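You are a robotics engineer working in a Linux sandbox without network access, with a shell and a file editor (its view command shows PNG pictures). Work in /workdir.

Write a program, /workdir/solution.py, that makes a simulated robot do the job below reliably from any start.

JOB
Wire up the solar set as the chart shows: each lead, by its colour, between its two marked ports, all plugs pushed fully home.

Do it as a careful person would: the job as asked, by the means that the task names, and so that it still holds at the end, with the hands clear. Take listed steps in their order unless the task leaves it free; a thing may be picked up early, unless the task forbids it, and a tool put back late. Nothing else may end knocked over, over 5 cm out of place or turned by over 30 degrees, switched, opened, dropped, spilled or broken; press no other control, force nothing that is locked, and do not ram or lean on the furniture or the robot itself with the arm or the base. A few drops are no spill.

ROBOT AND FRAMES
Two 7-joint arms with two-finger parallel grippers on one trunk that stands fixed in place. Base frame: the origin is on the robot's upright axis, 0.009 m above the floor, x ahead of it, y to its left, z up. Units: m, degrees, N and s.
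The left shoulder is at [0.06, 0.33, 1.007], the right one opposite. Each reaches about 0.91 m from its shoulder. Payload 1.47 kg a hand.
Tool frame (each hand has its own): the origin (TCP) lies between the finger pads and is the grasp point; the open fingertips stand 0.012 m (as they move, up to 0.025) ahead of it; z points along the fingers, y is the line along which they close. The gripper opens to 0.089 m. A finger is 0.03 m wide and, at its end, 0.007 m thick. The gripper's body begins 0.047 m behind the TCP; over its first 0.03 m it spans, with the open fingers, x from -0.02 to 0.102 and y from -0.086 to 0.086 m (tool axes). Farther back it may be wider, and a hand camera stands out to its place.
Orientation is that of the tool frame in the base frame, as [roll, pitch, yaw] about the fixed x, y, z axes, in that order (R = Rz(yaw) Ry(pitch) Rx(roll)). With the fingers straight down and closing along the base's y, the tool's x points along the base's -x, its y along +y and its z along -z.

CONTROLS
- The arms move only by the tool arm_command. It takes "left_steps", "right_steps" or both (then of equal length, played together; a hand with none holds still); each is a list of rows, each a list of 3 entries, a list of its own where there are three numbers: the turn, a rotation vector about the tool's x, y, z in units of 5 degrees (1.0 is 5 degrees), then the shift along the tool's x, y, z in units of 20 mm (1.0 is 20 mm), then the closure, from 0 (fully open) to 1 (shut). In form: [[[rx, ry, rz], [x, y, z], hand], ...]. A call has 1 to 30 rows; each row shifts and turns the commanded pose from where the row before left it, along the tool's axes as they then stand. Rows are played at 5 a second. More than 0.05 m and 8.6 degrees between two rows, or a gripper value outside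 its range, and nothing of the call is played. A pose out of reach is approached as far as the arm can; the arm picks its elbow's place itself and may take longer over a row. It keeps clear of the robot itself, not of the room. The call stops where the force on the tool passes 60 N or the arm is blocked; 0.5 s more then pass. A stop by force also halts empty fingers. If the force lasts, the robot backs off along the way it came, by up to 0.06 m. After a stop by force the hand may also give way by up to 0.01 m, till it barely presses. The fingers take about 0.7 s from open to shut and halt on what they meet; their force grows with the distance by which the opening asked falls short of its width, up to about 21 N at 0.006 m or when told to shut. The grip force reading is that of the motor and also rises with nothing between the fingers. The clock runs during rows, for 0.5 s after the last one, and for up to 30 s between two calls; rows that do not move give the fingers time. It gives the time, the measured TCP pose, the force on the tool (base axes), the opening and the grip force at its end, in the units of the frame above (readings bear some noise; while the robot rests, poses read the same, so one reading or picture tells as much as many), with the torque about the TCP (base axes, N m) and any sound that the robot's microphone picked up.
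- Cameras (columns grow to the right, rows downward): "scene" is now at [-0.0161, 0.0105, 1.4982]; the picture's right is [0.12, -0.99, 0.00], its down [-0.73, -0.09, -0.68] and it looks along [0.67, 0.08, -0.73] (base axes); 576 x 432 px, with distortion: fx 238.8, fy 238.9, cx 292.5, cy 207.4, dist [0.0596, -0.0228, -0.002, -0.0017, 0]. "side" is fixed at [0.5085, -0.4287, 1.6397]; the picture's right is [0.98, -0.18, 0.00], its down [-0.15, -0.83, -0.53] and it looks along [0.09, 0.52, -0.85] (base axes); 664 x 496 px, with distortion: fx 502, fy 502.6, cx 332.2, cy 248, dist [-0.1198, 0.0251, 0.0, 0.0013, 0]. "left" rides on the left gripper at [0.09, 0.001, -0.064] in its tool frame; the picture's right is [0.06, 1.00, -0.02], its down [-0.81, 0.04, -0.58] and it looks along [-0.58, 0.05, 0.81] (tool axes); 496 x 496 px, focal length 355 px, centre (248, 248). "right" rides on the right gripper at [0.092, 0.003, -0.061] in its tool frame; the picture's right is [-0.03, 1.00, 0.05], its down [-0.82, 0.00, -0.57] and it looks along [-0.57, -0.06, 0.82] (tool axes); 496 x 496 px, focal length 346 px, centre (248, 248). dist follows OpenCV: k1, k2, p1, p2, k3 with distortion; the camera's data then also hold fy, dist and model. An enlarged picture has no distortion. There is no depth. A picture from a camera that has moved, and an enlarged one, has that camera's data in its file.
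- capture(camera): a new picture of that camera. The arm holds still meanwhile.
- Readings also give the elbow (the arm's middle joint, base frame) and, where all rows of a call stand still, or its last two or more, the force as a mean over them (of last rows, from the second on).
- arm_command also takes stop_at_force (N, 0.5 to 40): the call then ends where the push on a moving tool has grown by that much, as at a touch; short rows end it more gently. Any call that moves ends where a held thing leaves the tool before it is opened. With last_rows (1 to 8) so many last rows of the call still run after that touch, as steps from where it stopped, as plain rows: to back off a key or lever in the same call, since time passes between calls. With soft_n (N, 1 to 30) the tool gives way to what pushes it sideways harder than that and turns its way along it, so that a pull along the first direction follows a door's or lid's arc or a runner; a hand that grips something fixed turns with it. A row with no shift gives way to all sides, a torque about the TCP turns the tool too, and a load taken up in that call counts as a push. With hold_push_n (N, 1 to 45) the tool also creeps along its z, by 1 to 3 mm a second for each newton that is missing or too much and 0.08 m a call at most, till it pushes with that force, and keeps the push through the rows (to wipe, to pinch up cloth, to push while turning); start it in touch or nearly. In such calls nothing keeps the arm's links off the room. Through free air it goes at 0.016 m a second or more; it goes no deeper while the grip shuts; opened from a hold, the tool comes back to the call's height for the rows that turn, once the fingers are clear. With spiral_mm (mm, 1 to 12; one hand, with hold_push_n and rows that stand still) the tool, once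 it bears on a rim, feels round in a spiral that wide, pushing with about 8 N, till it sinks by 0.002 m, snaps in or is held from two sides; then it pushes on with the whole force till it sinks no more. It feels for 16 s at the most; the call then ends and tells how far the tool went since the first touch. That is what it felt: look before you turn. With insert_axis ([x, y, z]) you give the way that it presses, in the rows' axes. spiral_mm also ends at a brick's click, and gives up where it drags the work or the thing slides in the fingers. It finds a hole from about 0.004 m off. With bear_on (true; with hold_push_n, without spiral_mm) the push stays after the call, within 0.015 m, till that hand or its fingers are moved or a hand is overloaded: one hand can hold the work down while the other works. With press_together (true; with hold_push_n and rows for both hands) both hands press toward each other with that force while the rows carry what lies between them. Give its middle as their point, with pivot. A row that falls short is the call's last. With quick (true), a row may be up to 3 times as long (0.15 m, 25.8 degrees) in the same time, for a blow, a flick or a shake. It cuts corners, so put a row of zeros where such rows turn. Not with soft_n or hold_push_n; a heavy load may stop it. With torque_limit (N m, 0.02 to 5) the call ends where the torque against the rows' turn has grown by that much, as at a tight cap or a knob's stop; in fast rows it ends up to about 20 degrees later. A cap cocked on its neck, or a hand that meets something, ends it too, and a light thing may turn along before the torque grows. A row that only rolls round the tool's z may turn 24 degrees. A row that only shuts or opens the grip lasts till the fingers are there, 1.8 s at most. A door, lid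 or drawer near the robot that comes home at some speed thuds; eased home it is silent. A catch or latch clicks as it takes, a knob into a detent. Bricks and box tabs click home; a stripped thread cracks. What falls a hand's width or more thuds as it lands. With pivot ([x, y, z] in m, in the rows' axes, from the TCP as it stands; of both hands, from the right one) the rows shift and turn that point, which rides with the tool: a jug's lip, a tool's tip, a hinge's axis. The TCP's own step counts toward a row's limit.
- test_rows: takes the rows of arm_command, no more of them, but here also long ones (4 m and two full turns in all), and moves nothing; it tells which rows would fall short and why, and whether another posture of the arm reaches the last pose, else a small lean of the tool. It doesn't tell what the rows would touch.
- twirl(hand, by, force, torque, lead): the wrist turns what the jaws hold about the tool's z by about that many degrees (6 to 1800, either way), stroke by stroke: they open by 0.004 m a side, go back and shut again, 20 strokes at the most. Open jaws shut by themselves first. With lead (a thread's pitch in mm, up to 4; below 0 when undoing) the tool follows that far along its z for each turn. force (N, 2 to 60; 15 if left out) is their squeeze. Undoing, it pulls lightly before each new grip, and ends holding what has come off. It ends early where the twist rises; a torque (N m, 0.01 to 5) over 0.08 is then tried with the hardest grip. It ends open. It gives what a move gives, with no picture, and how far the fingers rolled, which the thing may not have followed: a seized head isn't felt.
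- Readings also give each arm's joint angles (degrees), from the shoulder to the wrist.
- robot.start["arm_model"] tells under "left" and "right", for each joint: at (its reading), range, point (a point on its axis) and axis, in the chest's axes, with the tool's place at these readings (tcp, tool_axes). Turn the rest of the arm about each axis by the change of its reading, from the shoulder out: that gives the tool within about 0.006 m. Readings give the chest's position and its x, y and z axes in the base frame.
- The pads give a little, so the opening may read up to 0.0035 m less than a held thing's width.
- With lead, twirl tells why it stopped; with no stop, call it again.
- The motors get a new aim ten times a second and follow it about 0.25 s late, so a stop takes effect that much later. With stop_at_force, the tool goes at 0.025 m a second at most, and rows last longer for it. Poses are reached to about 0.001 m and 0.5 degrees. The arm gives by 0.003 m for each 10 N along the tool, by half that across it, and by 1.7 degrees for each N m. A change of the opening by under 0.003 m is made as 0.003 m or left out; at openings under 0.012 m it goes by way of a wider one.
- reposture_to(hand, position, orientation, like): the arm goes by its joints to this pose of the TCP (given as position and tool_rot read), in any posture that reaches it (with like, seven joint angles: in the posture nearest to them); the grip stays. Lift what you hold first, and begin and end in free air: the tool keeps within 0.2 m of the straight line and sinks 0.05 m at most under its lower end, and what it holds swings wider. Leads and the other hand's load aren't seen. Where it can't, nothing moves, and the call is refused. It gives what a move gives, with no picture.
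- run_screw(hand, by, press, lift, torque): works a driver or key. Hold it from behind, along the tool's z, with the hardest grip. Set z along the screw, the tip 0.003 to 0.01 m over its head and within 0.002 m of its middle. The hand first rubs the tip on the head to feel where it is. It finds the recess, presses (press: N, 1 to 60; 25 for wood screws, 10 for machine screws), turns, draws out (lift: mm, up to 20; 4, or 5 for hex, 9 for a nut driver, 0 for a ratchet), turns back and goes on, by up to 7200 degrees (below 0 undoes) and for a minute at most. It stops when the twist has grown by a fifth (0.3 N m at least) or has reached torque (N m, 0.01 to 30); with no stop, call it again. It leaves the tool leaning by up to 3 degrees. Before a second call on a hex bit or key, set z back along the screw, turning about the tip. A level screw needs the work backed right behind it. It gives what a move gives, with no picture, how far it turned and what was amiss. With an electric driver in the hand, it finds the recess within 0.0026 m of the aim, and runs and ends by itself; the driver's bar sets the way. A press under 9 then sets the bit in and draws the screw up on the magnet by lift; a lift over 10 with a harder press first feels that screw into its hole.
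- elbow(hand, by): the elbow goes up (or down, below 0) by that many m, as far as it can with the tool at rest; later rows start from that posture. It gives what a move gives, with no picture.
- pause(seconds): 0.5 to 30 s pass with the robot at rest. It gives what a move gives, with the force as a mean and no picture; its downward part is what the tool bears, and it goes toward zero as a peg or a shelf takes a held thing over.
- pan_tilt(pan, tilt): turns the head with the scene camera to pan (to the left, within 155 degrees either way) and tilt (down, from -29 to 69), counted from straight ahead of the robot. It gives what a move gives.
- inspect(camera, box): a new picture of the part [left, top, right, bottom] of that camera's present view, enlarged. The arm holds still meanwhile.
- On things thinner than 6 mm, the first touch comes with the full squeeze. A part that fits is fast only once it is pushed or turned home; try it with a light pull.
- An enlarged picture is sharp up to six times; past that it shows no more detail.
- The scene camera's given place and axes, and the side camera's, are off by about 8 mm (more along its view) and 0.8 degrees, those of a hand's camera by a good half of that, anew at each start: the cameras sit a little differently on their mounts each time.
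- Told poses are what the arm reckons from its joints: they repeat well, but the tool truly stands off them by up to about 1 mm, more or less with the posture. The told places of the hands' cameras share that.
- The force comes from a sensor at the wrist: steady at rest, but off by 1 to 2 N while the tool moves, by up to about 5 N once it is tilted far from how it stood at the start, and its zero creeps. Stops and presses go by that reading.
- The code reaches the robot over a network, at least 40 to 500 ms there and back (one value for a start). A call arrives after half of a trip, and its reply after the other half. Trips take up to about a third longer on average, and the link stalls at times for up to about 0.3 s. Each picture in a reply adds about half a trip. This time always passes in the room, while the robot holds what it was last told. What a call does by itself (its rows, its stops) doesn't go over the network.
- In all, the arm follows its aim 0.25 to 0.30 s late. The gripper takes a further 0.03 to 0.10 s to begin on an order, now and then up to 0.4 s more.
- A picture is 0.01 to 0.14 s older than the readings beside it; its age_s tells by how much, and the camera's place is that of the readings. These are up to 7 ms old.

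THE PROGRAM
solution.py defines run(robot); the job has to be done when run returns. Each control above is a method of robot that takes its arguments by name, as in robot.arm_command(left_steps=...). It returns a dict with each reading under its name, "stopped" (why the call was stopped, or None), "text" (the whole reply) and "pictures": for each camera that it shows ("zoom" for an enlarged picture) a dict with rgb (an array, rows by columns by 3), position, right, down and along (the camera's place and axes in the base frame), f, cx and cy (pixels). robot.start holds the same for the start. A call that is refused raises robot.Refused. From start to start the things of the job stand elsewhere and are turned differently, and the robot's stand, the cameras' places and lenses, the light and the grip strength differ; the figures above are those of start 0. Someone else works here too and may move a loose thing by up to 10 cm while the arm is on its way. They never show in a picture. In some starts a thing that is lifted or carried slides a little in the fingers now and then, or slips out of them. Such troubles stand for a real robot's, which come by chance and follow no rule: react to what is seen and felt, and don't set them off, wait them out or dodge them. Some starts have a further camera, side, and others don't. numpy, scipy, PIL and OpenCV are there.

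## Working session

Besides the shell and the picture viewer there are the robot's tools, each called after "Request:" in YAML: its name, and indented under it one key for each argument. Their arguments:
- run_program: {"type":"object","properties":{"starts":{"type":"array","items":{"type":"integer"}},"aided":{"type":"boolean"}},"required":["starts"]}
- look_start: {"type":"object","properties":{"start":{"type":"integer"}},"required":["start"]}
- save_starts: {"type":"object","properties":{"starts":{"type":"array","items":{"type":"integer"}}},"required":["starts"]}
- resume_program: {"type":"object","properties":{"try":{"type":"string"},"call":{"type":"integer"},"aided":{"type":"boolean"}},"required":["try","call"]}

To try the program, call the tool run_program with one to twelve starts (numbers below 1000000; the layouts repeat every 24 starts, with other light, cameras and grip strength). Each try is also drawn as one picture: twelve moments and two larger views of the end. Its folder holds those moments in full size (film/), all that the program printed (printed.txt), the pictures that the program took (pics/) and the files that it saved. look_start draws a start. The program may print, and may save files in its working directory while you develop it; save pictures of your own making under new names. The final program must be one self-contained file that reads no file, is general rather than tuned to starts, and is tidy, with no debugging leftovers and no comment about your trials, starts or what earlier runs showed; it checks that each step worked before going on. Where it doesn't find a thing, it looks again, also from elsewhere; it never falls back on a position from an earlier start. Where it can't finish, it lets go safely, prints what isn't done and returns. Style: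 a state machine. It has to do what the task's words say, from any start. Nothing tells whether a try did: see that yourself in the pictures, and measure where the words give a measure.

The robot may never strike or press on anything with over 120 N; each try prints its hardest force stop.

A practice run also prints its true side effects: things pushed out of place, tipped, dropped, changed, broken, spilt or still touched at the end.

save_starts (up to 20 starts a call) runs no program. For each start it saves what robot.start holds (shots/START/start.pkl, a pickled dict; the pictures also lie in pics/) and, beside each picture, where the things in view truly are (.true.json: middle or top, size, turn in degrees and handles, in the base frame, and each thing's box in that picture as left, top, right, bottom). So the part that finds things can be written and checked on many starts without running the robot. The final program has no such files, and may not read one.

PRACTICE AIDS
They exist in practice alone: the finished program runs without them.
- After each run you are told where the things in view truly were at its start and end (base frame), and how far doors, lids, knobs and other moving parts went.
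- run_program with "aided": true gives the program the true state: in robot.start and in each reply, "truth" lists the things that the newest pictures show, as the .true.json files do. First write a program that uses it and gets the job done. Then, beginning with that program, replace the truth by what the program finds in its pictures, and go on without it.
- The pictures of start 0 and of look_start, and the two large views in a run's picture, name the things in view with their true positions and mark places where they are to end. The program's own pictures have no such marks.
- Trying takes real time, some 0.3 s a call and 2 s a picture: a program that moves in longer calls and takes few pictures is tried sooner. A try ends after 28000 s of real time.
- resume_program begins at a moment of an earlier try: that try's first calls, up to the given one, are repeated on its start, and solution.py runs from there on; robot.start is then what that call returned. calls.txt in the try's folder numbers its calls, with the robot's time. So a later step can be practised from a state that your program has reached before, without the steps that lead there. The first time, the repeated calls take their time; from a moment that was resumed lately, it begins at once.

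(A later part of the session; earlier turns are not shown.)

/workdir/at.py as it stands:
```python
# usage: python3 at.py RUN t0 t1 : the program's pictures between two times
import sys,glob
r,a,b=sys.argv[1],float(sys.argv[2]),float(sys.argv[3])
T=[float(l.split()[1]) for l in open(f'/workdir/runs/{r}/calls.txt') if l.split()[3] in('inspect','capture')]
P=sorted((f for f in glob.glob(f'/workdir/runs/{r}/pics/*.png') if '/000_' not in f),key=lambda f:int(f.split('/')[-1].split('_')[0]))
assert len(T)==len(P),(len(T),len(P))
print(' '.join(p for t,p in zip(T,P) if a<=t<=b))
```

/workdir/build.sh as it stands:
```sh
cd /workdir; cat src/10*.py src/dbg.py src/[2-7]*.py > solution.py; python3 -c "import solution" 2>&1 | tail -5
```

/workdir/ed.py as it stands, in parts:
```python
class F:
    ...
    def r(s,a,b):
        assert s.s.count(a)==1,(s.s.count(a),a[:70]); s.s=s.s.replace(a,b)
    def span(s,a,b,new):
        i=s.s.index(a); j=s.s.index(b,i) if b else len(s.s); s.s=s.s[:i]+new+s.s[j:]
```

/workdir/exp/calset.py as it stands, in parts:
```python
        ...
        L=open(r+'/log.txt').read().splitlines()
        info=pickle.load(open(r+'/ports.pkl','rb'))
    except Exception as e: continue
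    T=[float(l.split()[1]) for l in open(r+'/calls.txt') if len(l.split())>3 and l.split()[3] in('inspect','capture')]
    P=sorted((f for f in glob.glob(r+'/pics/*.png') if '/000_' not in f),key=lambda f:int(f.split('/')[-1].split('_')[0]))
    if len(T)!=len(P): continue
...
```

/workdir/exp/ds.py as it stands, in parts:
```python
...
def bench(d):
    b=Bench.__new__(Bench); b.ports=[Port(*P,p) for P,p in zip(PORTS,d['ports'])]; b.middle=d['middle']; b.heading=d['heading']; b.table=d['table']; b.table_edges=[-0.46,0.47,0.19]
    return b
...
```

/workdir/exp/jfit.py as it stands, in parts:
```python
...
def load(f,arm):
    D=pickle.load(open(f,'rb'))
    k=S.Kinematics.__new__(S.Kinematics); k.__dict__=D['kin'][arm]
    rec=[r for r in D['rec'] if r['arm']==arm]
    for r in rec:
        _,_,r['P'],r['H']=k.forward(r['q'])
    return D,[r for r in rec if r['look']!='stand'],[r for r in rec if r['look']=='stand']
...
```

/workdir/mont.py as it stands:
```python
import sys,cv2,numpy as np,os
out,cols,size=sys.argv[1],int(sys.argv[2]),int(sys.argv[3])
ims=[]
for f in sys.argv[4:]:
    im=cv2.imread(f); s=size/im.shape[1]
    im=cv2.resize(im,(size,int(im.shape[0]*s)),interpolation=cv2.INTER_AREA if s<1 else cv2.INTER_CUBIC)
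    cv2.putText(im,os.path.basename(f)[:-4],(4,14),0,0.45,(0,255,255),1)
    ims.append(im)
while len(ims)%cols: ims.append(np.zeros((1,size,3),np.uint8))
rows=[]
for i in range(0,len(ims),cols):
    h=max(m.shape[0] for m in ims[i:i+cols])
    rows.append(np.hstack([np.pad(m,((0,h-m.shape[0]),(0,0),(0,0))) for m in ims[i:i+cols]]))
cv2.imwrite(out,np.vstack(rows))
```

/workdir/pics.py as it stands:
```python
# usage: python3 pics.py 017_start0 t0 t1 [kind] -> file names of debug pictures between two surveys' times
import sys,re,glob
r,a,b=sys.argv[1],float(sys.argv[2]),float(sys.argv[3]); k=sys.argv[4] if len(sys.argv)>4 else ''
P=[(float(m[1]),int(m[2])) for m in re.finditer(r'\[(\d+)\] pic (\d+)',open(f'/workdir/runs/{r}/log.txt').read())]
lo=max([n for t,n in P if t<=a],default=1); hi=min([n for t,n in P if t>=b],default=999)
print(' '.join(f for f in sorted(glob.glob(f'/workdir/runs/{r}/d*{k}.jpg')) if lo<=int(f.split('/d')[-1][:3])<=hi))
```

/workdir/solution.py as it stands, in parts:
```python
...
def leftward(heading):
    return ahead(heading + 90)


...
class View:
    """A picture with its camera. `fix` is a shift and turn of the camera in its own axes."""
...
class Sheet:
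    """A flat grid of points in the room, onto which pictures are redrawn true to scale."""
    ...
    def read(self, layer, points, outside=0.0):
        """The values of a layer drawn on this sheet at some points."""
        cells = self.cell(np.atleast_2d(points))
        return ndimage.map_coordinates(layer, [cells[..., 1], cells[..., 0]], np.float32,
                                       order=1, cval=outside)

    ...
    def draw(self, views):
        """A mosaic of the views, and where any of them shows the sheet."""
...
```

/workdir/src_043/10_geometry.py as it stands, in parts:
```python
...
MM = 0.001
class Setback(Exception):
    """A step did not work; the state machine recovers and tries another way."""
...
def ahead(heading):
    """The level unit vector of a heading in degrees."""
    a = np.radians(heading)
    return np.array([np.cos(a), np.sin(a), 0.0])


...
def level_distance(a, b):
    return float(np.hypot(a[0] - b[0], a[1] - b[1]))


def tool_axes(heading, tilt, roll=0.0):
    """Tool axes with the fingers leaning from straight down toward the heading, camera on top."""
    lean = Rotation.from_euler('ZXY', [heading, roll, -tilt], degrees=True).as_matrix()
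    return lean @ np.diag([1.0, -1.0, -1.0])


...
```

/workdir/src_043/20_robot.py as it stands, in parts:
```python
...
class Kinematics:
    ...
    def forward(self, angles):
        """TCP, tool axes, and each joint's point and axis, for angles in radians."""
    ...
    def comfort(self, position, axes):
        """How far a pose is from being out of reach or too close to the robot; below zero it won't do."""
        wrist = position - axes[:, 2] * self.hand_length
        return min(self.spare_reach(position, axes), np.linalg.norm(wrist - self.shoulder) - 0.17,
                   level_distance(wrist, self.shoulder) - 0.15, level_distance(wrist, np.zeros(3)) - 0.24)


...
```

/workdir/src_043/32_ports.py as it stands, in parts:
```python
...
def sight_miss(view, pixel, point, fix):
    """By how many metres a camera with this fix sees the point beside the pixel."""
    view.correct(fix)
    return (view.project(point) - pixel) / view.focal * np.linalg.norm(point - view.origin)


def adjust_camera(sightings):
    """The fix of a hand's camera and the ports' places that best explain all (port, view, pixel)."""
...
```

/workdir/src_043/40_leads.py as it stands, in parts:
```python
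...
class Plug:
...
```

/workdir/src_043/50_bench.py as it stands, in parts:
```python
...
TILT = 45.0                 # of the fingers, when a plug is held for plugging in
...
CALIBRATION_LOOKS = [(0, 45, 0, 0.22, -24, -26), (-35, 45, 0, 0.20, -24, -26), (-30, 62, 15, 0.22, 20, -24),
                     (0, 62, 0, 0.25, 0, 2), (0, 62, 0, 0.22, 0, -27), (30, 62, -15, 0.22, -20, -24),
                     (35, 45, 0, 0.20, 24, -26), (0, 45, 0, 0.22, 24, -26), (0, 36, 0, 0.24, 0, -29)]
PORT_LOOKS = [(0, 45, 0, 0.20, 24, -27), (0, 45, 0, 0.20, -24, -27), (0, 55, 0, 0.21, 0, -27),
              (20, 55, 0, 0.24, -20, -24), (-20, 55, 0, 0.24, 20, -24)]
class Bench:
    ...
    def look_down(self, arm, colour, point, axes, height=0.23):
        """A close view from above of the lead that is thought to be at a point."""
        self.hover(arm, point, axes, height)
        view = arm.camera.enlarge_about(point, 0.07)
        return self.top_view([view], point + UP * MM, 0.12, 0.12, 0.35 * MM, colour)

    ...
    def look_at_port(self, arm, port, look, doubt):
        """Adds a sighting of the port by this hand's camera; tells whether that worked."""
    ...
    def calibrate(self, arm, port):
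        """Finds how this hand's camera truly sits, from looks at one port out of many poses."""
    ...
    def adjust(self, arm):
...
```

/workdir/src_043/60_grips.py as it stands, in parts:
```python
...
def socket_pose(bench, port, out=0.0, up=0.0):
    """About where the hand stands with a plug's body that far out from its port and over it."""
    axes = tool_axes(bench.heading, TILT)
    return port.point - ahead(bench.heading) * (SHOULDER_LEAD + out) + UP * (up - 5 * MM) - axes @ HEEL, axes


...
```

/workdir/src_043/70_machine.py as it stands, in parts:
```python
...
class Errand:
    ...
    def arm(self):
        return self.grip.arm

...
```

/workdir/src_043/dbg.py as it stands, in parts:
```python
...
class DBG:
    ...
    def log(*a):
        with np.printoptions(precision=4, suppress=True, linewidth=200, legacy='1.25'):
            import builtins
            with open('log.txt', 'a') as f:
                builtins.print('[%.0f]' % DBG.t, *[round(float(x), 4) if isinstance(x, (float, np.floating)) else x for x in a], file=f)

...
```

```bash
cd /workdir && cat ed.py && python3 - <<'E'
from ed import F
with F('20') as f:
    f.r('''    def elbow_up_angles(self''','''    def levers(self, angles, point):
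        """How far each joint, turning by one radian, would carry a point that rides with the tool."""
        _, _, points, hinges = self.forward(angles)
        return np.cross(hinges, point - points)

    def elbow_up_angles(self''')
    f.r('''        self.heard = []
''','''        self.joint_errors = np.zeros(7)     # by which the joints stand off their readings
        self.heard = []
''')
    f.r('''    def wrist_at(self''','''    def as_told(self, point):
        """Where a point of the room lies by this arm's own reckoning, in its present posture."""
        return point - self.joint_errors @ self.kinematics.levers(self.angles, point)

    def wrist_at(self''')
with F('32') as f:
    f.r('''HAND_CAMERA_DOUBT = np.array([4 * MM, 4 * MM, 7 * MM, 0.008, 0.008, 0.008])
''','''# The likely errors of a hand's camera (shift and turn) and of the arm's seven joints.
ARM_DOUBT = np.array([4 * MM, 4 * MM, 7 * MM] + [0.008] * 3 + [0.002] * 7)
''')
    f.span('def adjust_camera(sightings):','''

# ---------------------------------------------------------------- reading the chart''','''def adjust_arm(kinematics, sightings):
    """The errors of an arm and its camera, and the ports' places, that best explain all (port, view, pixel, angles)."""
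    ports = list(dict.fromkeys(port for port, *_ in sightings))
    guesses, count = np.array([port.point for port in ports]), len(ARM_DOUBT)
    levers = [kinematics.levers(angles, port.point) for port, *_, angles in sightings]

    def places(values):
        return dict(zip(ports, guesses + values[count:].reshape(-1, 3)))

    def misses(values):
        place = places(values)
        return np.array([sight_miss(view, pixel, place[port] - values[6:count] @ lever, values[:6])
                         for (port, view, pixel, _), lever in zip(sightings, levers)])

    def misfit(values):
        return np.concatenate([misses(values).ravel() / (0.2 * MM), values[:count] / ARM_DOUBT, values[count:] / 0.05])

    rough = least_squares(misfit, np.zeros(count + guesses.size), x_scale=MM, max_nfev=8).x
    fit = least_squares(misfit, rough, x_scale=MM, loss='soft_l1', f_scale=2, max_nfev=20).x
    return fit[:count], places(fit), np.linalg.norm(misses(fit), axis=1)
''')
E
sed -n '/def adjust_arm/,/def chart_boxes/p' src/32_ports.py | tail -12; grep -n "as_seen_by\|sightings" src/*.py
```

```text
class F:
    def __init__(s,n):
        import glob; s.p=glob.glob('/workdir/src/%s*.py'%n)[0]; s.s=open(s.p).read()
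    def __enter__(s): return s
    def __exit__(s,*a):
        if a[0] is None: open(s.p,'w').write(s.s)
    def r(s,a,b):
        assert s.s.count(a)==1,(s.s.count(a),a[:70]); s.s=s.s.replace(a,b)
    def span(s,a,b,new):
        i=s.s.index(a); j=s.s.index(b,i) if b else len(s.s); s.s=s.s[:i]+new+s.s[j:]

    def misfit(values):
        return np.concatenate([misses(values).ravel() / (0.2 * MM), values[:count] / ARM_DOUBT, values[count:] / 0.05])

    rough = least_squares(misfit, np.zeros(count + guesses.size), x_scale=MM, max_nfev=8).x
    fit = least_squares(misfit, rough, x_scale=MM, loss='soft_l1', f_scale=2, max_nfev=20).x
    return fit[:count], places(fit), np.linalg.norm(misses(fit), axis=1)


# ---------------------------------------------------------------- reading the chart

def chart_boxes(view):
src/32_ports.py:31:    as_seen_by: dict = field(default_factory=dict)  # its place as each arm has measured it
src/32_ports.py:193:def adjust_arm(kinematics, sightings):
src/32_ports.py:195:    ports = list(dict.fromkeys(port for port, *_ in sightings))
src/32_ports.py:197:    levers = [kinematics.levers(angles, port.point) for port, *_, angles in sightings]
src/32_ports.py:205:                         for (port, view, pixel, _), lever in zip(sightings, levers)])
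src/50_bench.py:25:        self.sightings = {arm: [] for arm in self.arms}
src/50_bench.py:257:        guess = port.as_seen_by.get(arm, port.point)
src/50_bench.py:270:            self.sightings[arm].append((port, view, pixel))
src/50_bench.py:277:                _, view, pixel = self.sightings[arm].pop()
src/50_bench.py:278:                if np.linalg.norm(sight_miss(view, pixel, port.as_seen_by[arm], arm.camera.fix)) < 2 * MM:
src/50_bench.py:284:        sightings = self.sightings[arm] = []
src/50_bench.py:288:            if len(sightings) < 2:
src/50_bench.py:290:        if len(sightings) < 2:
src/50_bench.py:292:        port.as_seen_by[arm] = meeting_point([view.ray(pixel) for _, view, pixel in sightings])
src/50_bench.py:293:        if np.linalg.norm(port.as_seen_by[arm] - port.point) > 0.08:
src/50_bench.py:294:            del port.as_seen_by[arm]
src/50_bench.py:299:        if len(sightings) < 6:
src/50_bench.py:305:        if len(self.sightings[arm]) < 6:
src/50_bench.py:313:        known = len(self.sightings[arm])
src/50_bench.py:317:        if len(self.sightings[arm]) > known:
src/50_bench.py:323:        return sum(seen is port for seen, _, _ in self.sightings[arm])
src/50_bench.py:326:        sightings = self.sightings[arm]
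src/50_bench.py:327:        fix, places, misses = adjust_camera(sightings)
src/50_bench.py:330:            del sightings[misses.argmax()]
src/50_bench.py:331:            fix, places, misses = adjust_camera(sightings)
src/50_bench.py:332:        if len(sightings) < 6 or np.any(np.abs(fix) > 4 * HAND_CAMERA_DOUBT):
src/50_bench.py:333:            sightings.clear()
src/50_bench.py:338:                port.as_seen_by[arm] = place
src/50_bench.py:344:        measured = [port for port in self.ports if port.as_seen_by]
src/50_bench.py:346:            port.point = np.mean(list(port.as_seen_by.values()), 0)
src/50_bench.py:353:            if not port.as_seen_by:
src/70_machine.py:88:        if not any(port.as_seen_by for port in bench.ports):
src/70_machine.py:181:                doubts = 2 * (failures + port.missed_by.count(arm)) + (not self.bench.sightings[arm])
src/70_machine.py:432:            self.bench.sightings[arm].clear()
src/70_machine.py:515:            errand.port = partner if arm in partner.as_seen_by else errand.port
src/70_machine.py:560:        errand.socket = errand.port.as_seen_by[arm]
src/70_machine.py:627:        rear = Plug(port.colour, port.as_seen_by[arm] - ahead(bench.heading) * port.plug_length, bench.heading)
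src/70_machine.py:666:        shoulder = port.as_seen_by[arm] - inward * errand.gap
src/dbg.py:107:        if tag == 'left': sh = e.port.as_seen_by[arm]
```

```bash
cd /workdir && python3 - <<'E'
from ed import F
with F('50') as f:
    f.r('self.sightings[arm].append((port, view, pixel))','self.sightings[arm].append((port, view, pixel, arm.angles))')
    f.r('''                _, view, pixel = self.sightings[arm].pop()
                if np.linalg.norm(sight_miss(view, pixel, port.as_seen_by[arm], arm.camera.fix)) < 2 * MM:
''','''                _, view, pixel, _ = self.sightings[arm].pop()
                if np.linalg.norm(sight_miss(view, pixel, port.place_for(arm), arm.camera.fix)) < 2 * MM:
''')
    f.span('    def calibrate(self','        for look in ((0, 55','''    def calibrate(self, arm, port):
        """Finds how this arm's joints and camera truly sit, from looks at two ports out of many poses."""
        sightings = self.sightings[arm] = []
        arm.camera.fix = np.zeros(6)
''')
    f.r('for _, view, pixel in sightings])','for _, view, pixel, _ in sightings])')
    f.r('''got too few looks at the port {port}')
        self.adjust(arm)
''','''got too few looks at the port {port}')
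        self.adjust(arm)
        within_reach = [other for other in self.ports
                        if not other.filled and arm.kinematics.comfort(*socket_pose(self, other)) > 0.02]
        farthest = max(within_reach, key=lambda other: level_distance(other.point, port.point), default=port)
        for look in PORT_LOOKS[:3] + CALIBRATION_LOOKS[1::4]:
            self.look_at_port(arm, farthest, look, 0.014)
        self.adjust(arm)
''')
    f.r('for seen, _, _ in self.sightings[arm])','for seen, *_ in self.sightings[arm])')
    f.span('        fix, places, misses = adjust_camera','        for port, place in places','''        errors, places, misses = adjust_arm(arm.kinematics, sightings)
        while misses.max() > 1.2 * MM:
            DBG.log('drop sighting', misses * 1000)  # DBG
            del sightings[misses.argmax()]
            errors, places, misses = adjust_arm(arm.kinematics, sightings)
        if len(sightings) < 6 or np.any(np.abs(errors) > 4 * ARM_DOUBT):
            sightings.clear()
            raise Setback(f'the looks of the {arm.name} hand do not agree')
        arm.camera.fix, arm.joint_errors = errors[:6], errors[6:]
''')
    f.r("(arm.camera.fix * 1000).round(1), 'miss","(errors * 1000).round(1), 'miss")
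with F('32') as f:
    f.r('''        return f'{self.device} {self.label}'
''','''        return f'{self.device} {self.label}'

    def place_for(self, arm):
        """Where an arm that has measured the port has to aim for it."""
        return arm.as_told(self.as_seen_by[arm])
''')
with F('70') as f:
    f.r('errand.socket = errand.port.as_seen_by[arm]','errand.socket = errand.port.place_for(arm)')
    f.r('''        rear = Plug(port.colour, port.as_seen_by[arm] - ahead(bench.heading) * port.plug_length, bench.heading)
        view = bench.look_down(arm, port.colour, rear.middle, tool_axes(bench.heading, TILT))
''','''        to_rear = -ahead(bench.heading) * port.plug_length
        view = bench.look_down(arm, port.colour, port.as_seen_by[arm] + to_rear, tool_axes(bench.heading, TILT))
        rear = Plug(port.colour, port.place_for(arm) + to_rear, bench.heading)
''')
    f.r('shoulder = port.as_seen_by[arm] - inward','shoulder = port.place_for(arm) - inward')
E
sh build.sh; grep -h "adjust" runs/0[34]*_start*/log.txt | sed 's/.*adjust [a-z]* \[//; s/\] miss.*//' | awk '{for(i=1;i<=6;i++){a=$i<0?-$i:$i; if(a>m[i])m[i]=a; s[i]+=a*a}; n++} END{for(i=1;i<=6;i++)printf "%.1f/%.1f ", m[i], sqrt(s[i]/n); print ""}'; python3 tale.py 043_start79 | cut -c1-1500; grep -n -B14 -A6 "thud" runs/043_start79/log.txt | cut -c1-220
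```

```text
7.9/2.6 8.4/2.8 16.4/5.0 25.3/6.4 31.1/5.2 19.6/5.1 
79: 0dsol.P 1dout.yel 2Trad 3dout.yel 4Tusb 5dout.yel 6Tlam 7Tlan 8Tfan2 9Tfan!room 10Tsol 11Tfan 12Tcha 13Tbat 14dout.yel {heard: thud} 15dout.yel 16dout.P 17Tout!width 18Tout rim!sit 19Tout
240-[882] pushed 0.256 ['heard: snap']
241-[887] >> check_plug 
242-[890] gap CHARGE CONTROLLER BATTERY True 138.0 -0.3225 True
243-[890] >> next_check 
244-[890] >> survey 
245-[896] pic 38
246-[896] >> choose 
247-[896] choose [('yellow', 'OUT', 'l', 'H', -1.2), ('yellow', 'OUT', 'l', 'yel', -1.2), ('yellow', 'OUT', 'l', 'yel', -1.2), ('yellow', 'OUT', 'l', 'yel', -1.0)]
248-[896] >> drag_lead ('SOLAR PANEL OUT', 'left')
249-[903] drag yellow False False [0.1513 0.1781 0.006 ] [0.2113 0.1155 0.006 ] turn 35 skew 0 tilt 20 crowd 0
250-[912] touch -0.0575 0.7453 [-0.7  0.1  0. ] True
251-[914] drag width 0.0029 [-0.7  0.1 -0.3]
252-[920] >> leave_lead 
253-[926] >> survey 
254:[929] MSG left ['heard: thud'] [0.5794 0.2437 0.9956] [-0.7 -0.1 -0.8] 0.0169
255-[932] pic 40
256-[932] >> choose 
257-[932] choose [('yellow', 'OUT', 'l', 'H', -0.8), ('yellow', 'OUT', 'l', 'yel', -1.3), ('yellow', 'OUT', 'l', 'yel', -1.2), ('yellow', 'OUT', 'l', 'yel', -1.2)]
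258-[932] >> drag_lead ('SOLAR PANEL OUT', 'left')
259-[940] drag yellow False False [0.1733 0.1834 0.006 ] [0.2933 0.1298 0.006 ] turn 35 skew 0 tilt 20 crowd 0
260-[951] touch 0.0425 0.7454 [-0.7  0.1  0.2] True
```

```bash
cd /workdir && sed -i 's/> 4 \* ARM_DOUBT/> 5 * ARM_DOUBT/' src/50_bench.py && sh build.sh; cd runs/043_start79; python3 ../../mont.py /tmp/m.png 1 1100 d038_survey.jpg d040_survey.jpg d042_survey.jpg d044_survey.jpg; ls film; grep -l thud ../0[34]*/log.txt
```

```text
00_0s.png
01_62s.png
02_108s.png
03_199s.png
04_364s.png
05_477s.png
06_600s.png
07_688s.png
08_896s.png
09_1117s.png
10_1181s.png
11_1284s.png
../043_start79/log.txt
```

View /tmp/m.png

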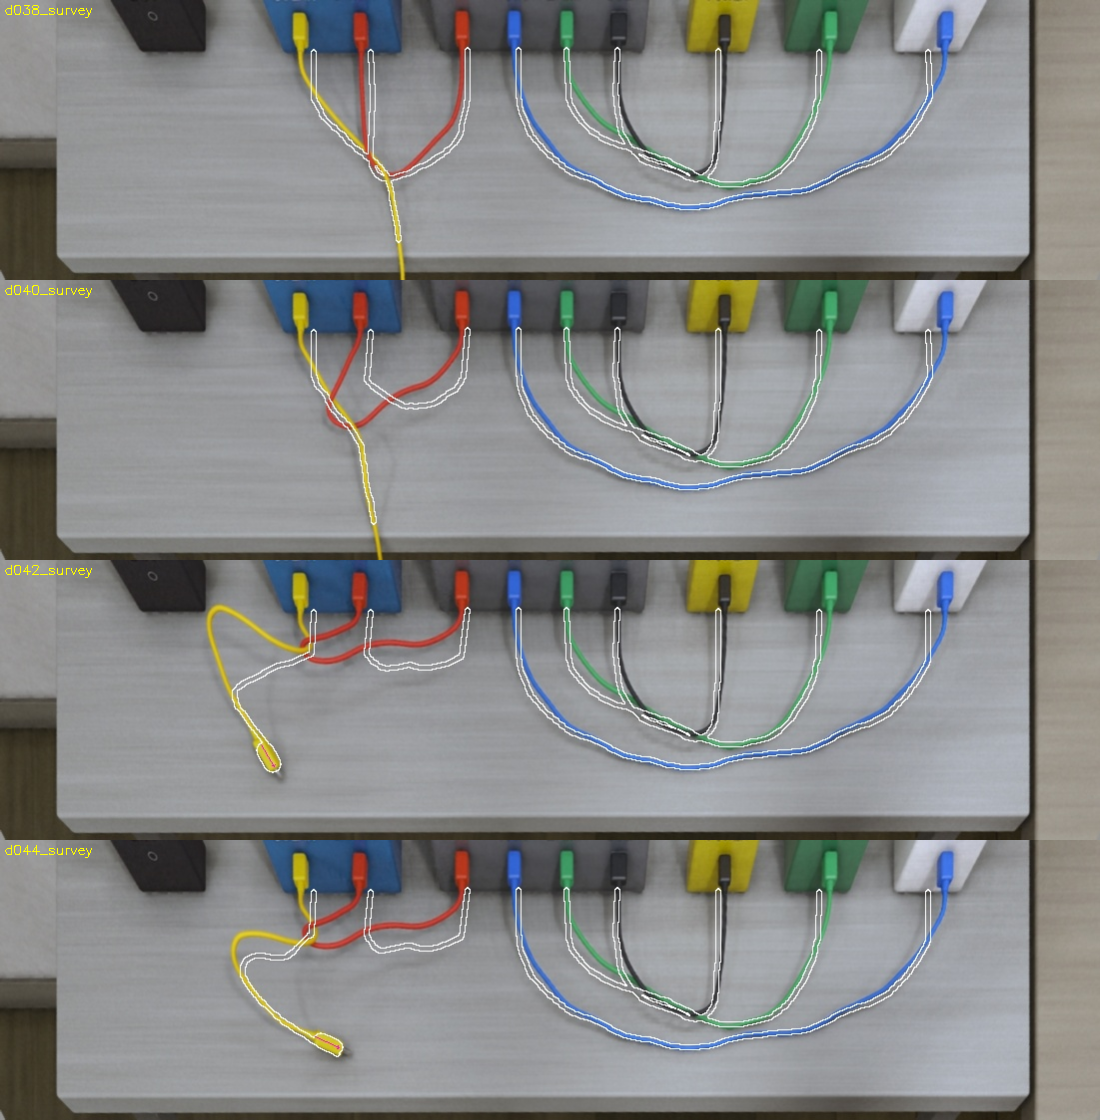

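```bash
cd /workdir && grep -n "RADIO\|boot\|pressed\|cannot get" runs/043_start84/log.txt | cut -c1-200; grep -n -B8 -A8 "cannot get at the plug in" runs/043_start84/log.txt | cut -c1-200; grep "gap" runs/043_start73/log.txt | cut -c1-120; grep "RAD" runs/043_start84/steps.txt | cut -c1-500
```

```text
9:[7] port ('WEATHER RADIO', 'POWER', 'usb_c') 0.7511 0.1698 0.0006 1.6206 1.023
32:[144] >> drag_lead ('WEATHER RADIO POWER', 'right')
44:[200] >> take_plug ('WEATHER RADIO POWER', 'right')
56:[252] gap WEATHER RADIO POWER True 140.0 -0.1177 True
120:[489] gap WEATHER RADIO POWER True 71.0 2.3967 False
135:[535] gap WEATHER RADIO POWER True 66.0 2.2731 False
153:[603] gap WEATHER RADIO POWER True 67.0 2.2035 False
181:[694] gap WEATHER RADIO POWER True 67.0 2.2812 False
210:[788] gap WEATHER RADIO POWER True 67.0 2.3237 False
238:[877] gap WEATHER RADIO POWER True 70.0 2.3278 False
256:[927] gap WEATHER RADIO POWER True 69.0 2.3176 False
274:[996] gap WEATHER RADIO POWER True 69.0 2.4742 False
302:[1081] gap WEATHER RADIO POWER True 71.0 2.5013 False
305:[1086] SETBACK the fingers cannot get at the plug in WEATHER RADIO POWER
337:[1182] gap WEATHER RADIO POWER True 77.0 2.8822 False
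339:[1192] boot 0.0135 [0.3 0.8 0.6]
341:[1205] pressed [ 7.9841 -1.7355  1.4037] []
343:[1220] gap WEATHER RADIO POWER True 141.0 0.3312 False
345:[1228] boot 0.0032 [-1.4  0.7  0.8]
346:[1228] pressed [-0.7915  0.1615 -0.3831] []
348:[1242] gap WEATHER RADIO POWER True 141.0 0.5992 False
457:[1613] gap WEATHER RADIO POWER True 140.0 -0.0548 False
297-[1062] >> next_check 
298-[1062] >> survey 
299-[1069] pic 62
300-[1069] >> next_check 
301-[1069] >> check_plug 
302-[1081] gap WEATHER RADIO POWER True 71.0 2.5013 False
303-[1081] >> press_plug 
304-[1086] STOP {'stop_at_force': 5} [ 0.6335 -0.3342  0.8088] [-1.3  0.8  0.7] stopped in row 1 (right hand): the force on the tool changed by as muc
305:[1086] SETBACK the fingers cannot get at the plug in WEATHER RADIO POWER
306-[1086] >> recover 
307-[1090] >> next_check 
308-[1090] >> check_plug 
309-[1100] gap HOUSE BATTERY USB True 142.0 -0.1893 False
310-[1100] >> next_check 
311-[1100] >> survey 
312-[1106] pic 65
313-[1106] >> choose 
[288] gap HOUSE BATTERY CHARGE True 134.0 -0.9839 True
[352] gap CHARGE CONTROLLER BATTERY True 139.0 -0.1059 True
[415] gap SOLAR PANEL OUT True 139.0 -0.496 True
[521] gap WEATHER RADIO POWER True 141.0 0.5002 True
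[874] gap HOUSE BATTERY USB True 139.0 0.4612 True
[950] gap CAMP LANTERN POWER True 137.0 -0.1136 True
[1024] gap HOUSE BATTERY LAMP True 138.0 0.1059 True
[1089] gap CABIN FAN POWER True 140.0 -0.0075 True
[1173] gap HOUSE BATTERY FAN True 139.0 -0.1841 True
[1356] gap CHARGE CONTROLLER SOLAR True 143.0 2.0394 True
[1379] gap SOLAR PANEL OUT True 138.0 -0.2892 False
[1390] gap CHARGE CONTROLLER BATTERY True 140.0 -0.0739 False
[1401] gap HOUSE BATTERY CHARGE True 139.0 0.1878 False
[1422] gap HOUSE BATTERY FAN True 139.0 -0.0113 False
[1433] gap HOUSE BATTERY LAMP True 139.0 0.1786 False
[1445] gap HOUSE BATTERY USB True 136.0 -0.5035 False
[1455] gap WEATHER RADIO POWER True 140.0 -0.2863 False
[1466] gap CAMP LANTERN POWER True 140.0 0.1077 False
[1477] gap CABIN FAN POWER True 140.0 -0.0835 False
[235] RADPOW c: 5.5/3N(-0.4,-0.3|-0,-1) 4.8/5N(-0.6,-0.0|-0,-0) 4.2/8N(-0.7,-0.5|-1,-2) 2.7/9N(-0.5,-0.0|-1,-2) 2.8/12N(-0.9,-0.2|-1,-1) -0.0/11N(-0.9,-0.2|-1,1)*
[1192] RADPOW c: 2.7/9N(0.0,0.0|1,-3) 2.5/11N(-0.1,-0.1|1,-3) 2.2/14N(-0.1,-0.6|1,-2) 0.5/13N(0.2,-0.4|0,0) -0.1/16N(0.3,-0.1|1,1) -0.3/19N(0.1,0.0|1,-1) -0.4/22N(0.3,-0.1|0,1) -0.6/27N(0.2,0.0|1,0) -1.7/29N(-0.7,-0.3|-0,1) -5.4/31N(-0.4,0.9|1,1)
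[1228] RADPOW c:
```

```bash
cd /workdir && sed -n 50,122p runs/043_start84/log.txt | cut -c1-170 | grep -v ">> \(survey\|next_check\|choose\)"; python3 pics.py 043_start84 240 260; python3 pics.py 043_start84 470 490; python3 pics.py 043_start84 1170 1245; python3 pics.py 043_start73 1340 1357; tail -2 runs/043_start73/steps.txt
```

```text
[230] >> line_up 
[230] aside usb_c -0.3 0.9 -0.9715
[230] >> push_plug 
[243] push [-13.1   3.5  -0.1] ['heard: snap']
[244] pushed -0.5525 ['heard: snap']
[249] >> check_plug 
[252] gap WEATHER RADIO POWER True 140.0 -0.1177 True
[258] pic 8
[258] choose [('yellow', 'SOLAR', 'l', 'T', 5.8), ('yellow', 'SOLAR', 'r', 'T', 8.4), ('yellow', 'OUT', 'l', 'T', 5.2), ('red', 'CHARGE', 'l', 'T', 4.0), ('red', 'CHARGE'
[258] >> drag_lead ('HOUSE BATTERY USB', 'right')
[266] drag black False False [-0.1661  0.1824  0.006 ] [-0.0461  0.1327  0.006 ] turn 0 skew -0 tilt 20 crowd 0
[277] touch 0.3492 0.7399 [-0.3  0.3  0.6] True
[279] drag width 0.0027 [-0.5  0.4  0.3]
[286] STOP {'stop_at_force': 7} [ 0.5645 -0.209   0.785 ] [ 0.2 -2.9  0.3] stopped in row 5 (right hand): the force on the tool changed by as muc
[288] SETBACK the black lead did not come along
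[288] >> recover 
[300] pic 10
[300] choose [('yellow', 'SOLAR', 'l', 'T', 5.8), ('yellow', 'SOLAR', 'r', 'T', 8.4), ('yellow', 'OUT', 'l', 'T', 5.2), ('red', 'CHARGE', 'l', 'T', 4.0), ('red', 'CHARGE'
[300] >> drag_lead ('HOUSE BATTERY USB', 'right')
[310] drag black False False [-0.0747  0.1827  0.006 ] [-0.0747  0.1106  0.006 ] turn 0 skew 0 tilt 20 crowd 0
[320] touch 0.3398 0.7399 [-0.5  0.6  0.5] True
[322] drag width 0.0027 [-0.9  0.7  0.3]
[328] >> leave_lead 
[339] pic 12
[339] choose [('yellow', 'SOLAR', 'l', 'T', 5.8), ('yellow', 'SOLAR', 'r', 'T', 8.4), ('yellow', 'OUT', 'l', 'T', 5.2), ('red', 'CHARGE', 'l', 'T', 4.0), ('red', 'CHARGE'
[339] >> drag_lead ('HOUSE BATTERY USB', 'right')
[348] drag black False False [-0.0713  0.1278  0.006 ] [-0.0413  0.0749  0.006 ] turn -35 skew -0 tilt 20 crowd 0
[357] touch 0.2589 0.7398 [-0.6  0.5  0.5] True
[358] drag width 0.0024 [-0.8  0.2  0.2]
[364] >> leave_lead 
[375] pic 14
[375] choose [('yellow', 'SOLAR', 'l', 'T', 5.8), ('yellow', 'SOLAR', 'r', 'T', 8.4), ('yellow', 'OUT', 'l', 'T', 5.2), ('red', 'CHARGE', 'l', 'T', 4.0), ('red', 'CHARGE'
[375] >> drag_lead ('HOUSE BATTERY USB', 'left')
[385] drag black False False [-0.0384  0.1709  0.006 ] [-0.0084  0.1169  0.006 ] turn -35 skew 0 tilt 20 crowd 0
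[395] touch 0.5396 0.7401 [-0.1  0.1  0.5] True
[397] drag width 0.0027 [-0.1 -0.1  0.1]
[402] >> leave_lead 
[413] pic 16
[413] choose [('yellow', 'SOLAR', 'l', 'T', 5.8), ('yellow', 'SOLAR', 'r', 'T', 8.4), ('yellow', 'OUT', 'l', 'T', 5.2), ('red', 'CHARGE', 'l', 'T', 4.0), ('red', 'CHARGE'
[413] >> measure_port 
[413] >> take_plug ('HOUSE BATTERY USB', 'right')
[434] touch 0.0875 0.7396 [-0.7  0.5  0.7] True
[437] hold 0.6 0.0167 -0.599 0
[437] width 0.0167 0.0162 0.0269 0.9946 [-0.9  0.8  2.6] 0.0 0.0 False
[437] >> carry_plug 
[448] hold 0.15 0.0167 -0.4495 0
[448] >> line_up 
[448] aside usb_a -0.42 -0.06 -0.4495
[448] >> push_plug 
[461] push [-12.6   3.4   1.2] ['heard: snap']
[462] pushed 0.9925 ['heard: snap']
[467] >> check_plug 
[470] gap HOUSE BATTERY USB True 143.0 0.7969 True
[477] pic 19
[477] >> check_plug 
[489] gap WEATHER RADIO POWER True 71.0 2.3967 False
/workdir/runs/043_start84/d005_survey.jpg /workdir/runs/043_start84/d006_near.jpg /workdir/runs/043_start84/d007_near.jpg /workdir/runs/043_start84/d008_survey.jpg /workdir/runs/043_start84/d009_near.jpg /workdir/runs/043_start84/d010_survey.jpg
/workdir/runs/043_start84/d016_survey.jpg /workdir/runs/043_start84/d017_near.jpg /workdir/runs/043_start84/d018_near.jpg /workdir/runs/043_start84/d019_survey.jpg /workdir/runs/043_start84/d020_near.jpg /workdir/runs/043_start84/d021_survey.jpg
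/workdir/runs/043_start84/d068_survey.jpg /workdir/runs/043_start84/d069_near.jpg /workdir/runs/043_start84/d070_near.jpg /workdir/runs/043_start84/d071_near.jpg /workdir/runs/043_start84/d072_near.jpg /workdir/runs/043_start84/d073_survey.jpg
/workdir/runs/043_start73/d062_survey.jpg /workdir/runs/043_start73/d063_near.jpg /workdir/runs/043_start73/d064_near.jpg /workdir/runs/043_start73/d065_survey.jpg
[1155] BATFAN d: 7.2/1N(0.4,0.4|-0,0) 5.9/3N(0.1,0.2|1,0) 4.7/5N(0.1,0.0|2,-1) 2.6/5N(0.0,0.0|2,-1) 0.1/6N(0.4,-0.3|4,-3)*
[1337] CONSOL d: 7.6/2N(-0.6,-0.6|-0,-0) 6.0/2N(0.4,-0.2|-1,-1) 4.4/4N(0.0,-0.3|-1,-3) 2.6/4N(0.1,0.1|-1,-1) 0.4/4N(0.1,-0.1|-2,-2)*
```

```bash
cd /workdir && R=runs/043_start84; python3 mont.py /tmp/m.png 4 340 $R/d007_near.jpg $R/d020_near.jpg $R/d070_near.jpg $R/d071_near.jpg $R/d072_near.jpg runs/043_start73/d064_near.jpg $(python3 at.py 043_start84 481 486 | cut -d' ' -f1) $(python3 at.py 043_start73 1352 1357| cut -d' ' -f1); grep -B12 "gap CHARGE CONTROLLER SOLAR" runs/043_start73/log.txt | cut -c1-120
```

```text
[1290] >> take_plug ('CHARGE CONTROLLER SOLAR', 'left')
[1314] touch -0.2001 0.7481 [ 1.5 -0.5  0.7] True
[1317] hold 0.3 0.0123 -0.263 2
[1322] width 0.0123 0.0127 0.024 1.0 [ 0.9 -0.9  0.4] 1.0 0.0 True
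[1322] >> carry_plug 
[1330] hold 2.4 0.0123 -0.566 -2
[1330] >> line_up 
[1330] aside round 0.36 -1.08 -0.566
[1330] >> push_plug 
[1345] push [-8.4  1.6  4. ] ['heard: snap']
[1346] pushed 0.0681 ['heard: snap']
[1351] >> check_plug 
[1356] gap CHARGE CONTROLLER SOLAR True 143.0 2.0394 True
```

View /tmp/m.png

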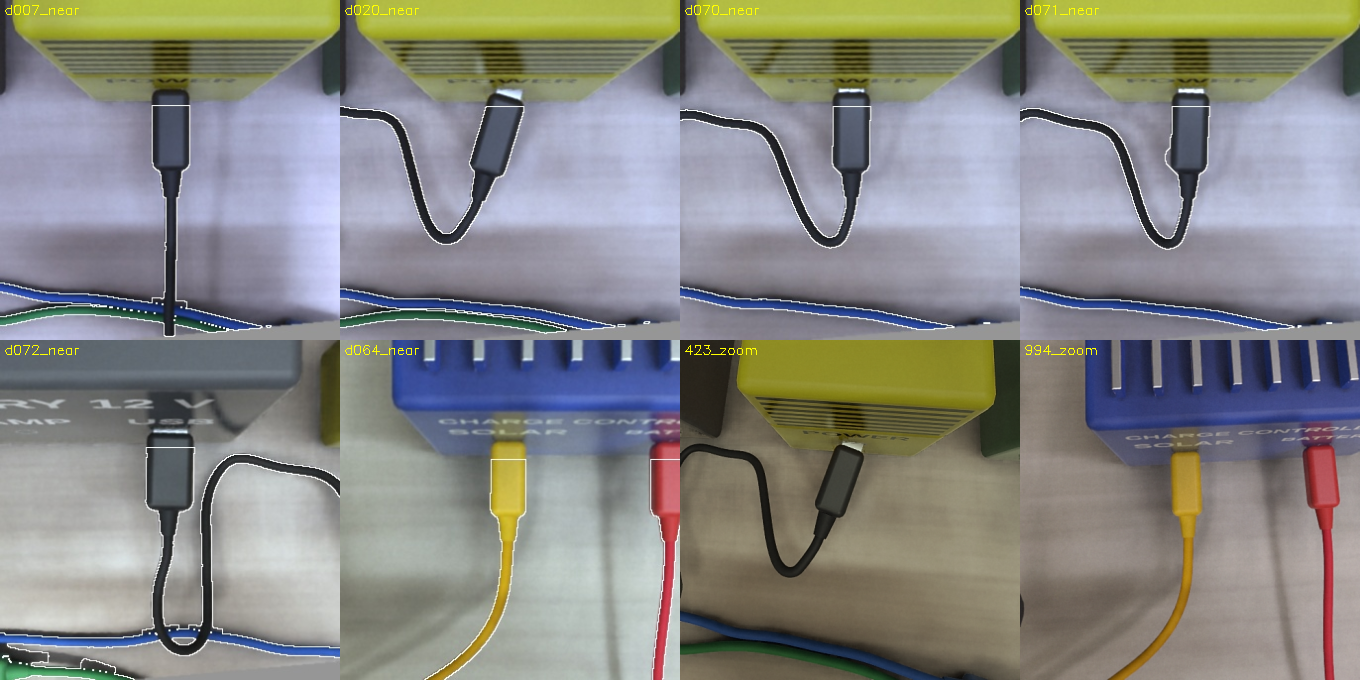

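```bash
cd /workdir && cat > exp/finals.py <<'E'
# usage: finals.py PREFIX word... : the last close view of these ports, cropped about the face
import sys,glob,re,cv2,numpy as np,pickle
sys.path.insert(0,'/workdir')
import solution as S,dev
tiles=[]
for r in sorted(glob.glob(f'/workdir/runs/{sys.argv[1]}*')):
    L=open(r+'/log.txt').read().splitlines(); info=pickle.load(open(r+'/ports.pkl','rb'))
    T=[float(l.split()[1]) for l in open(r+'/calls.txt') if l.split()[3] in('inspect','capture')]
    P=sorted((f for f in glob.glob(r+'/pics/*.png') if '/000_' not in f),key=lambda f:int(f.split('/')[-1].split('_')[0]))
    for name,col,pt,_ in info['ports']:
        if not any(w in name for w in sys.argv[2:]): continue
        ls=[l for l in L if '] gap '+name in l]
        for l in (ls[0],ls[-1]):
            t=float(l[1:l.index(']')]); h=info['heading']
            c=[S.View(dev.load(p)) for tt,p in zip(T,P) if t-14<tt<=t+0.6]
            v=min(c,key=lambda v:S.level_distance(v.origin,pt-S.ahead(h)*0.03))
            im=S.Sheet(pt-S.ahead(h)*0.006,-S.leftward(h),-S.ahead(h),0.03,0.03,0.00016).draw([v])[0]
            im=np.clip(im/np.percentile(im,98)*240,0,255).astype(np.uint8)[...,::-1].copy()
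            cv2.putText(im,r.split('start')[1]+' '+'%.1f'%float(l.split()[-2])+l.split()[-1][0],(3,180),0,0.5,(0,255,255),1)
            tiles.append(im)
n=8
while len(tiles)%n: tiles.append(tiles[0]*0)
cv2.imwrite('/tmp/m.png',np.vstack([np.hstack(tiles[i:i+n]) for i in range(0,len(tiles),n)]))
E
python3 exp/finals.py 043 USB RADIO 2>&1 | tail -5
```

```text
Traceback (most recent call last):
  File "/workdir/exp/finals.py", line 16, in <module>
    v=min(c,key=lambda v:S.level_distance(v.origin,pt-S.ahead(h)*0.03))
ValueError: min() iterable argument is empty
```

View /tmp/m.png

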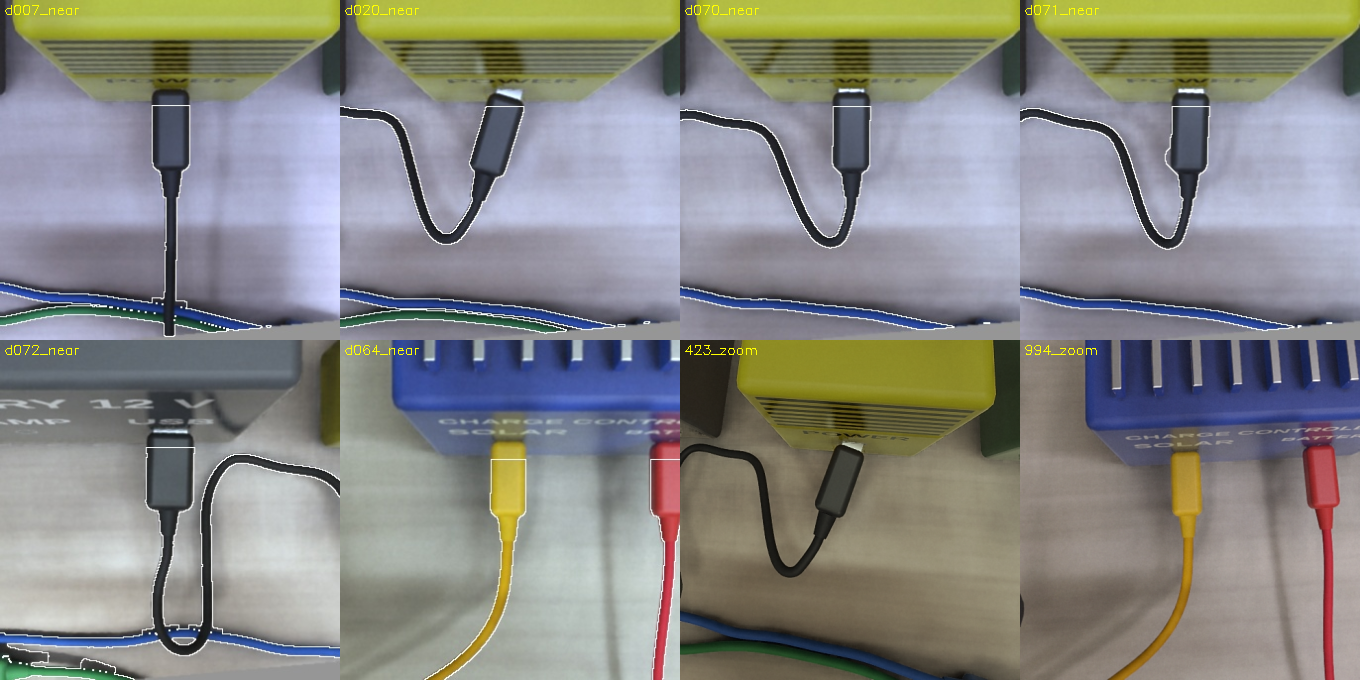

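```bash
cd /workdir && for r in runs/043*; do echo -n "$(grep -c 'inspect\|capture' $r/calls.txt)/$(ls $r/pics/*.png | wc -l) "; done; echo; sed -i 's/^            v=min(c,/            if not c: tiles.append(tiles[0]*0); continue\n            v=min(c,/' exp/finals.py; python3 exp/finals.py 043 USB RADIO 2>&1 | tail -5
```

```text
287/291 250/254 209/213 250/254 236/240 354/358 370/374 238/242 317/321 222/226 270/274 358/362 
```

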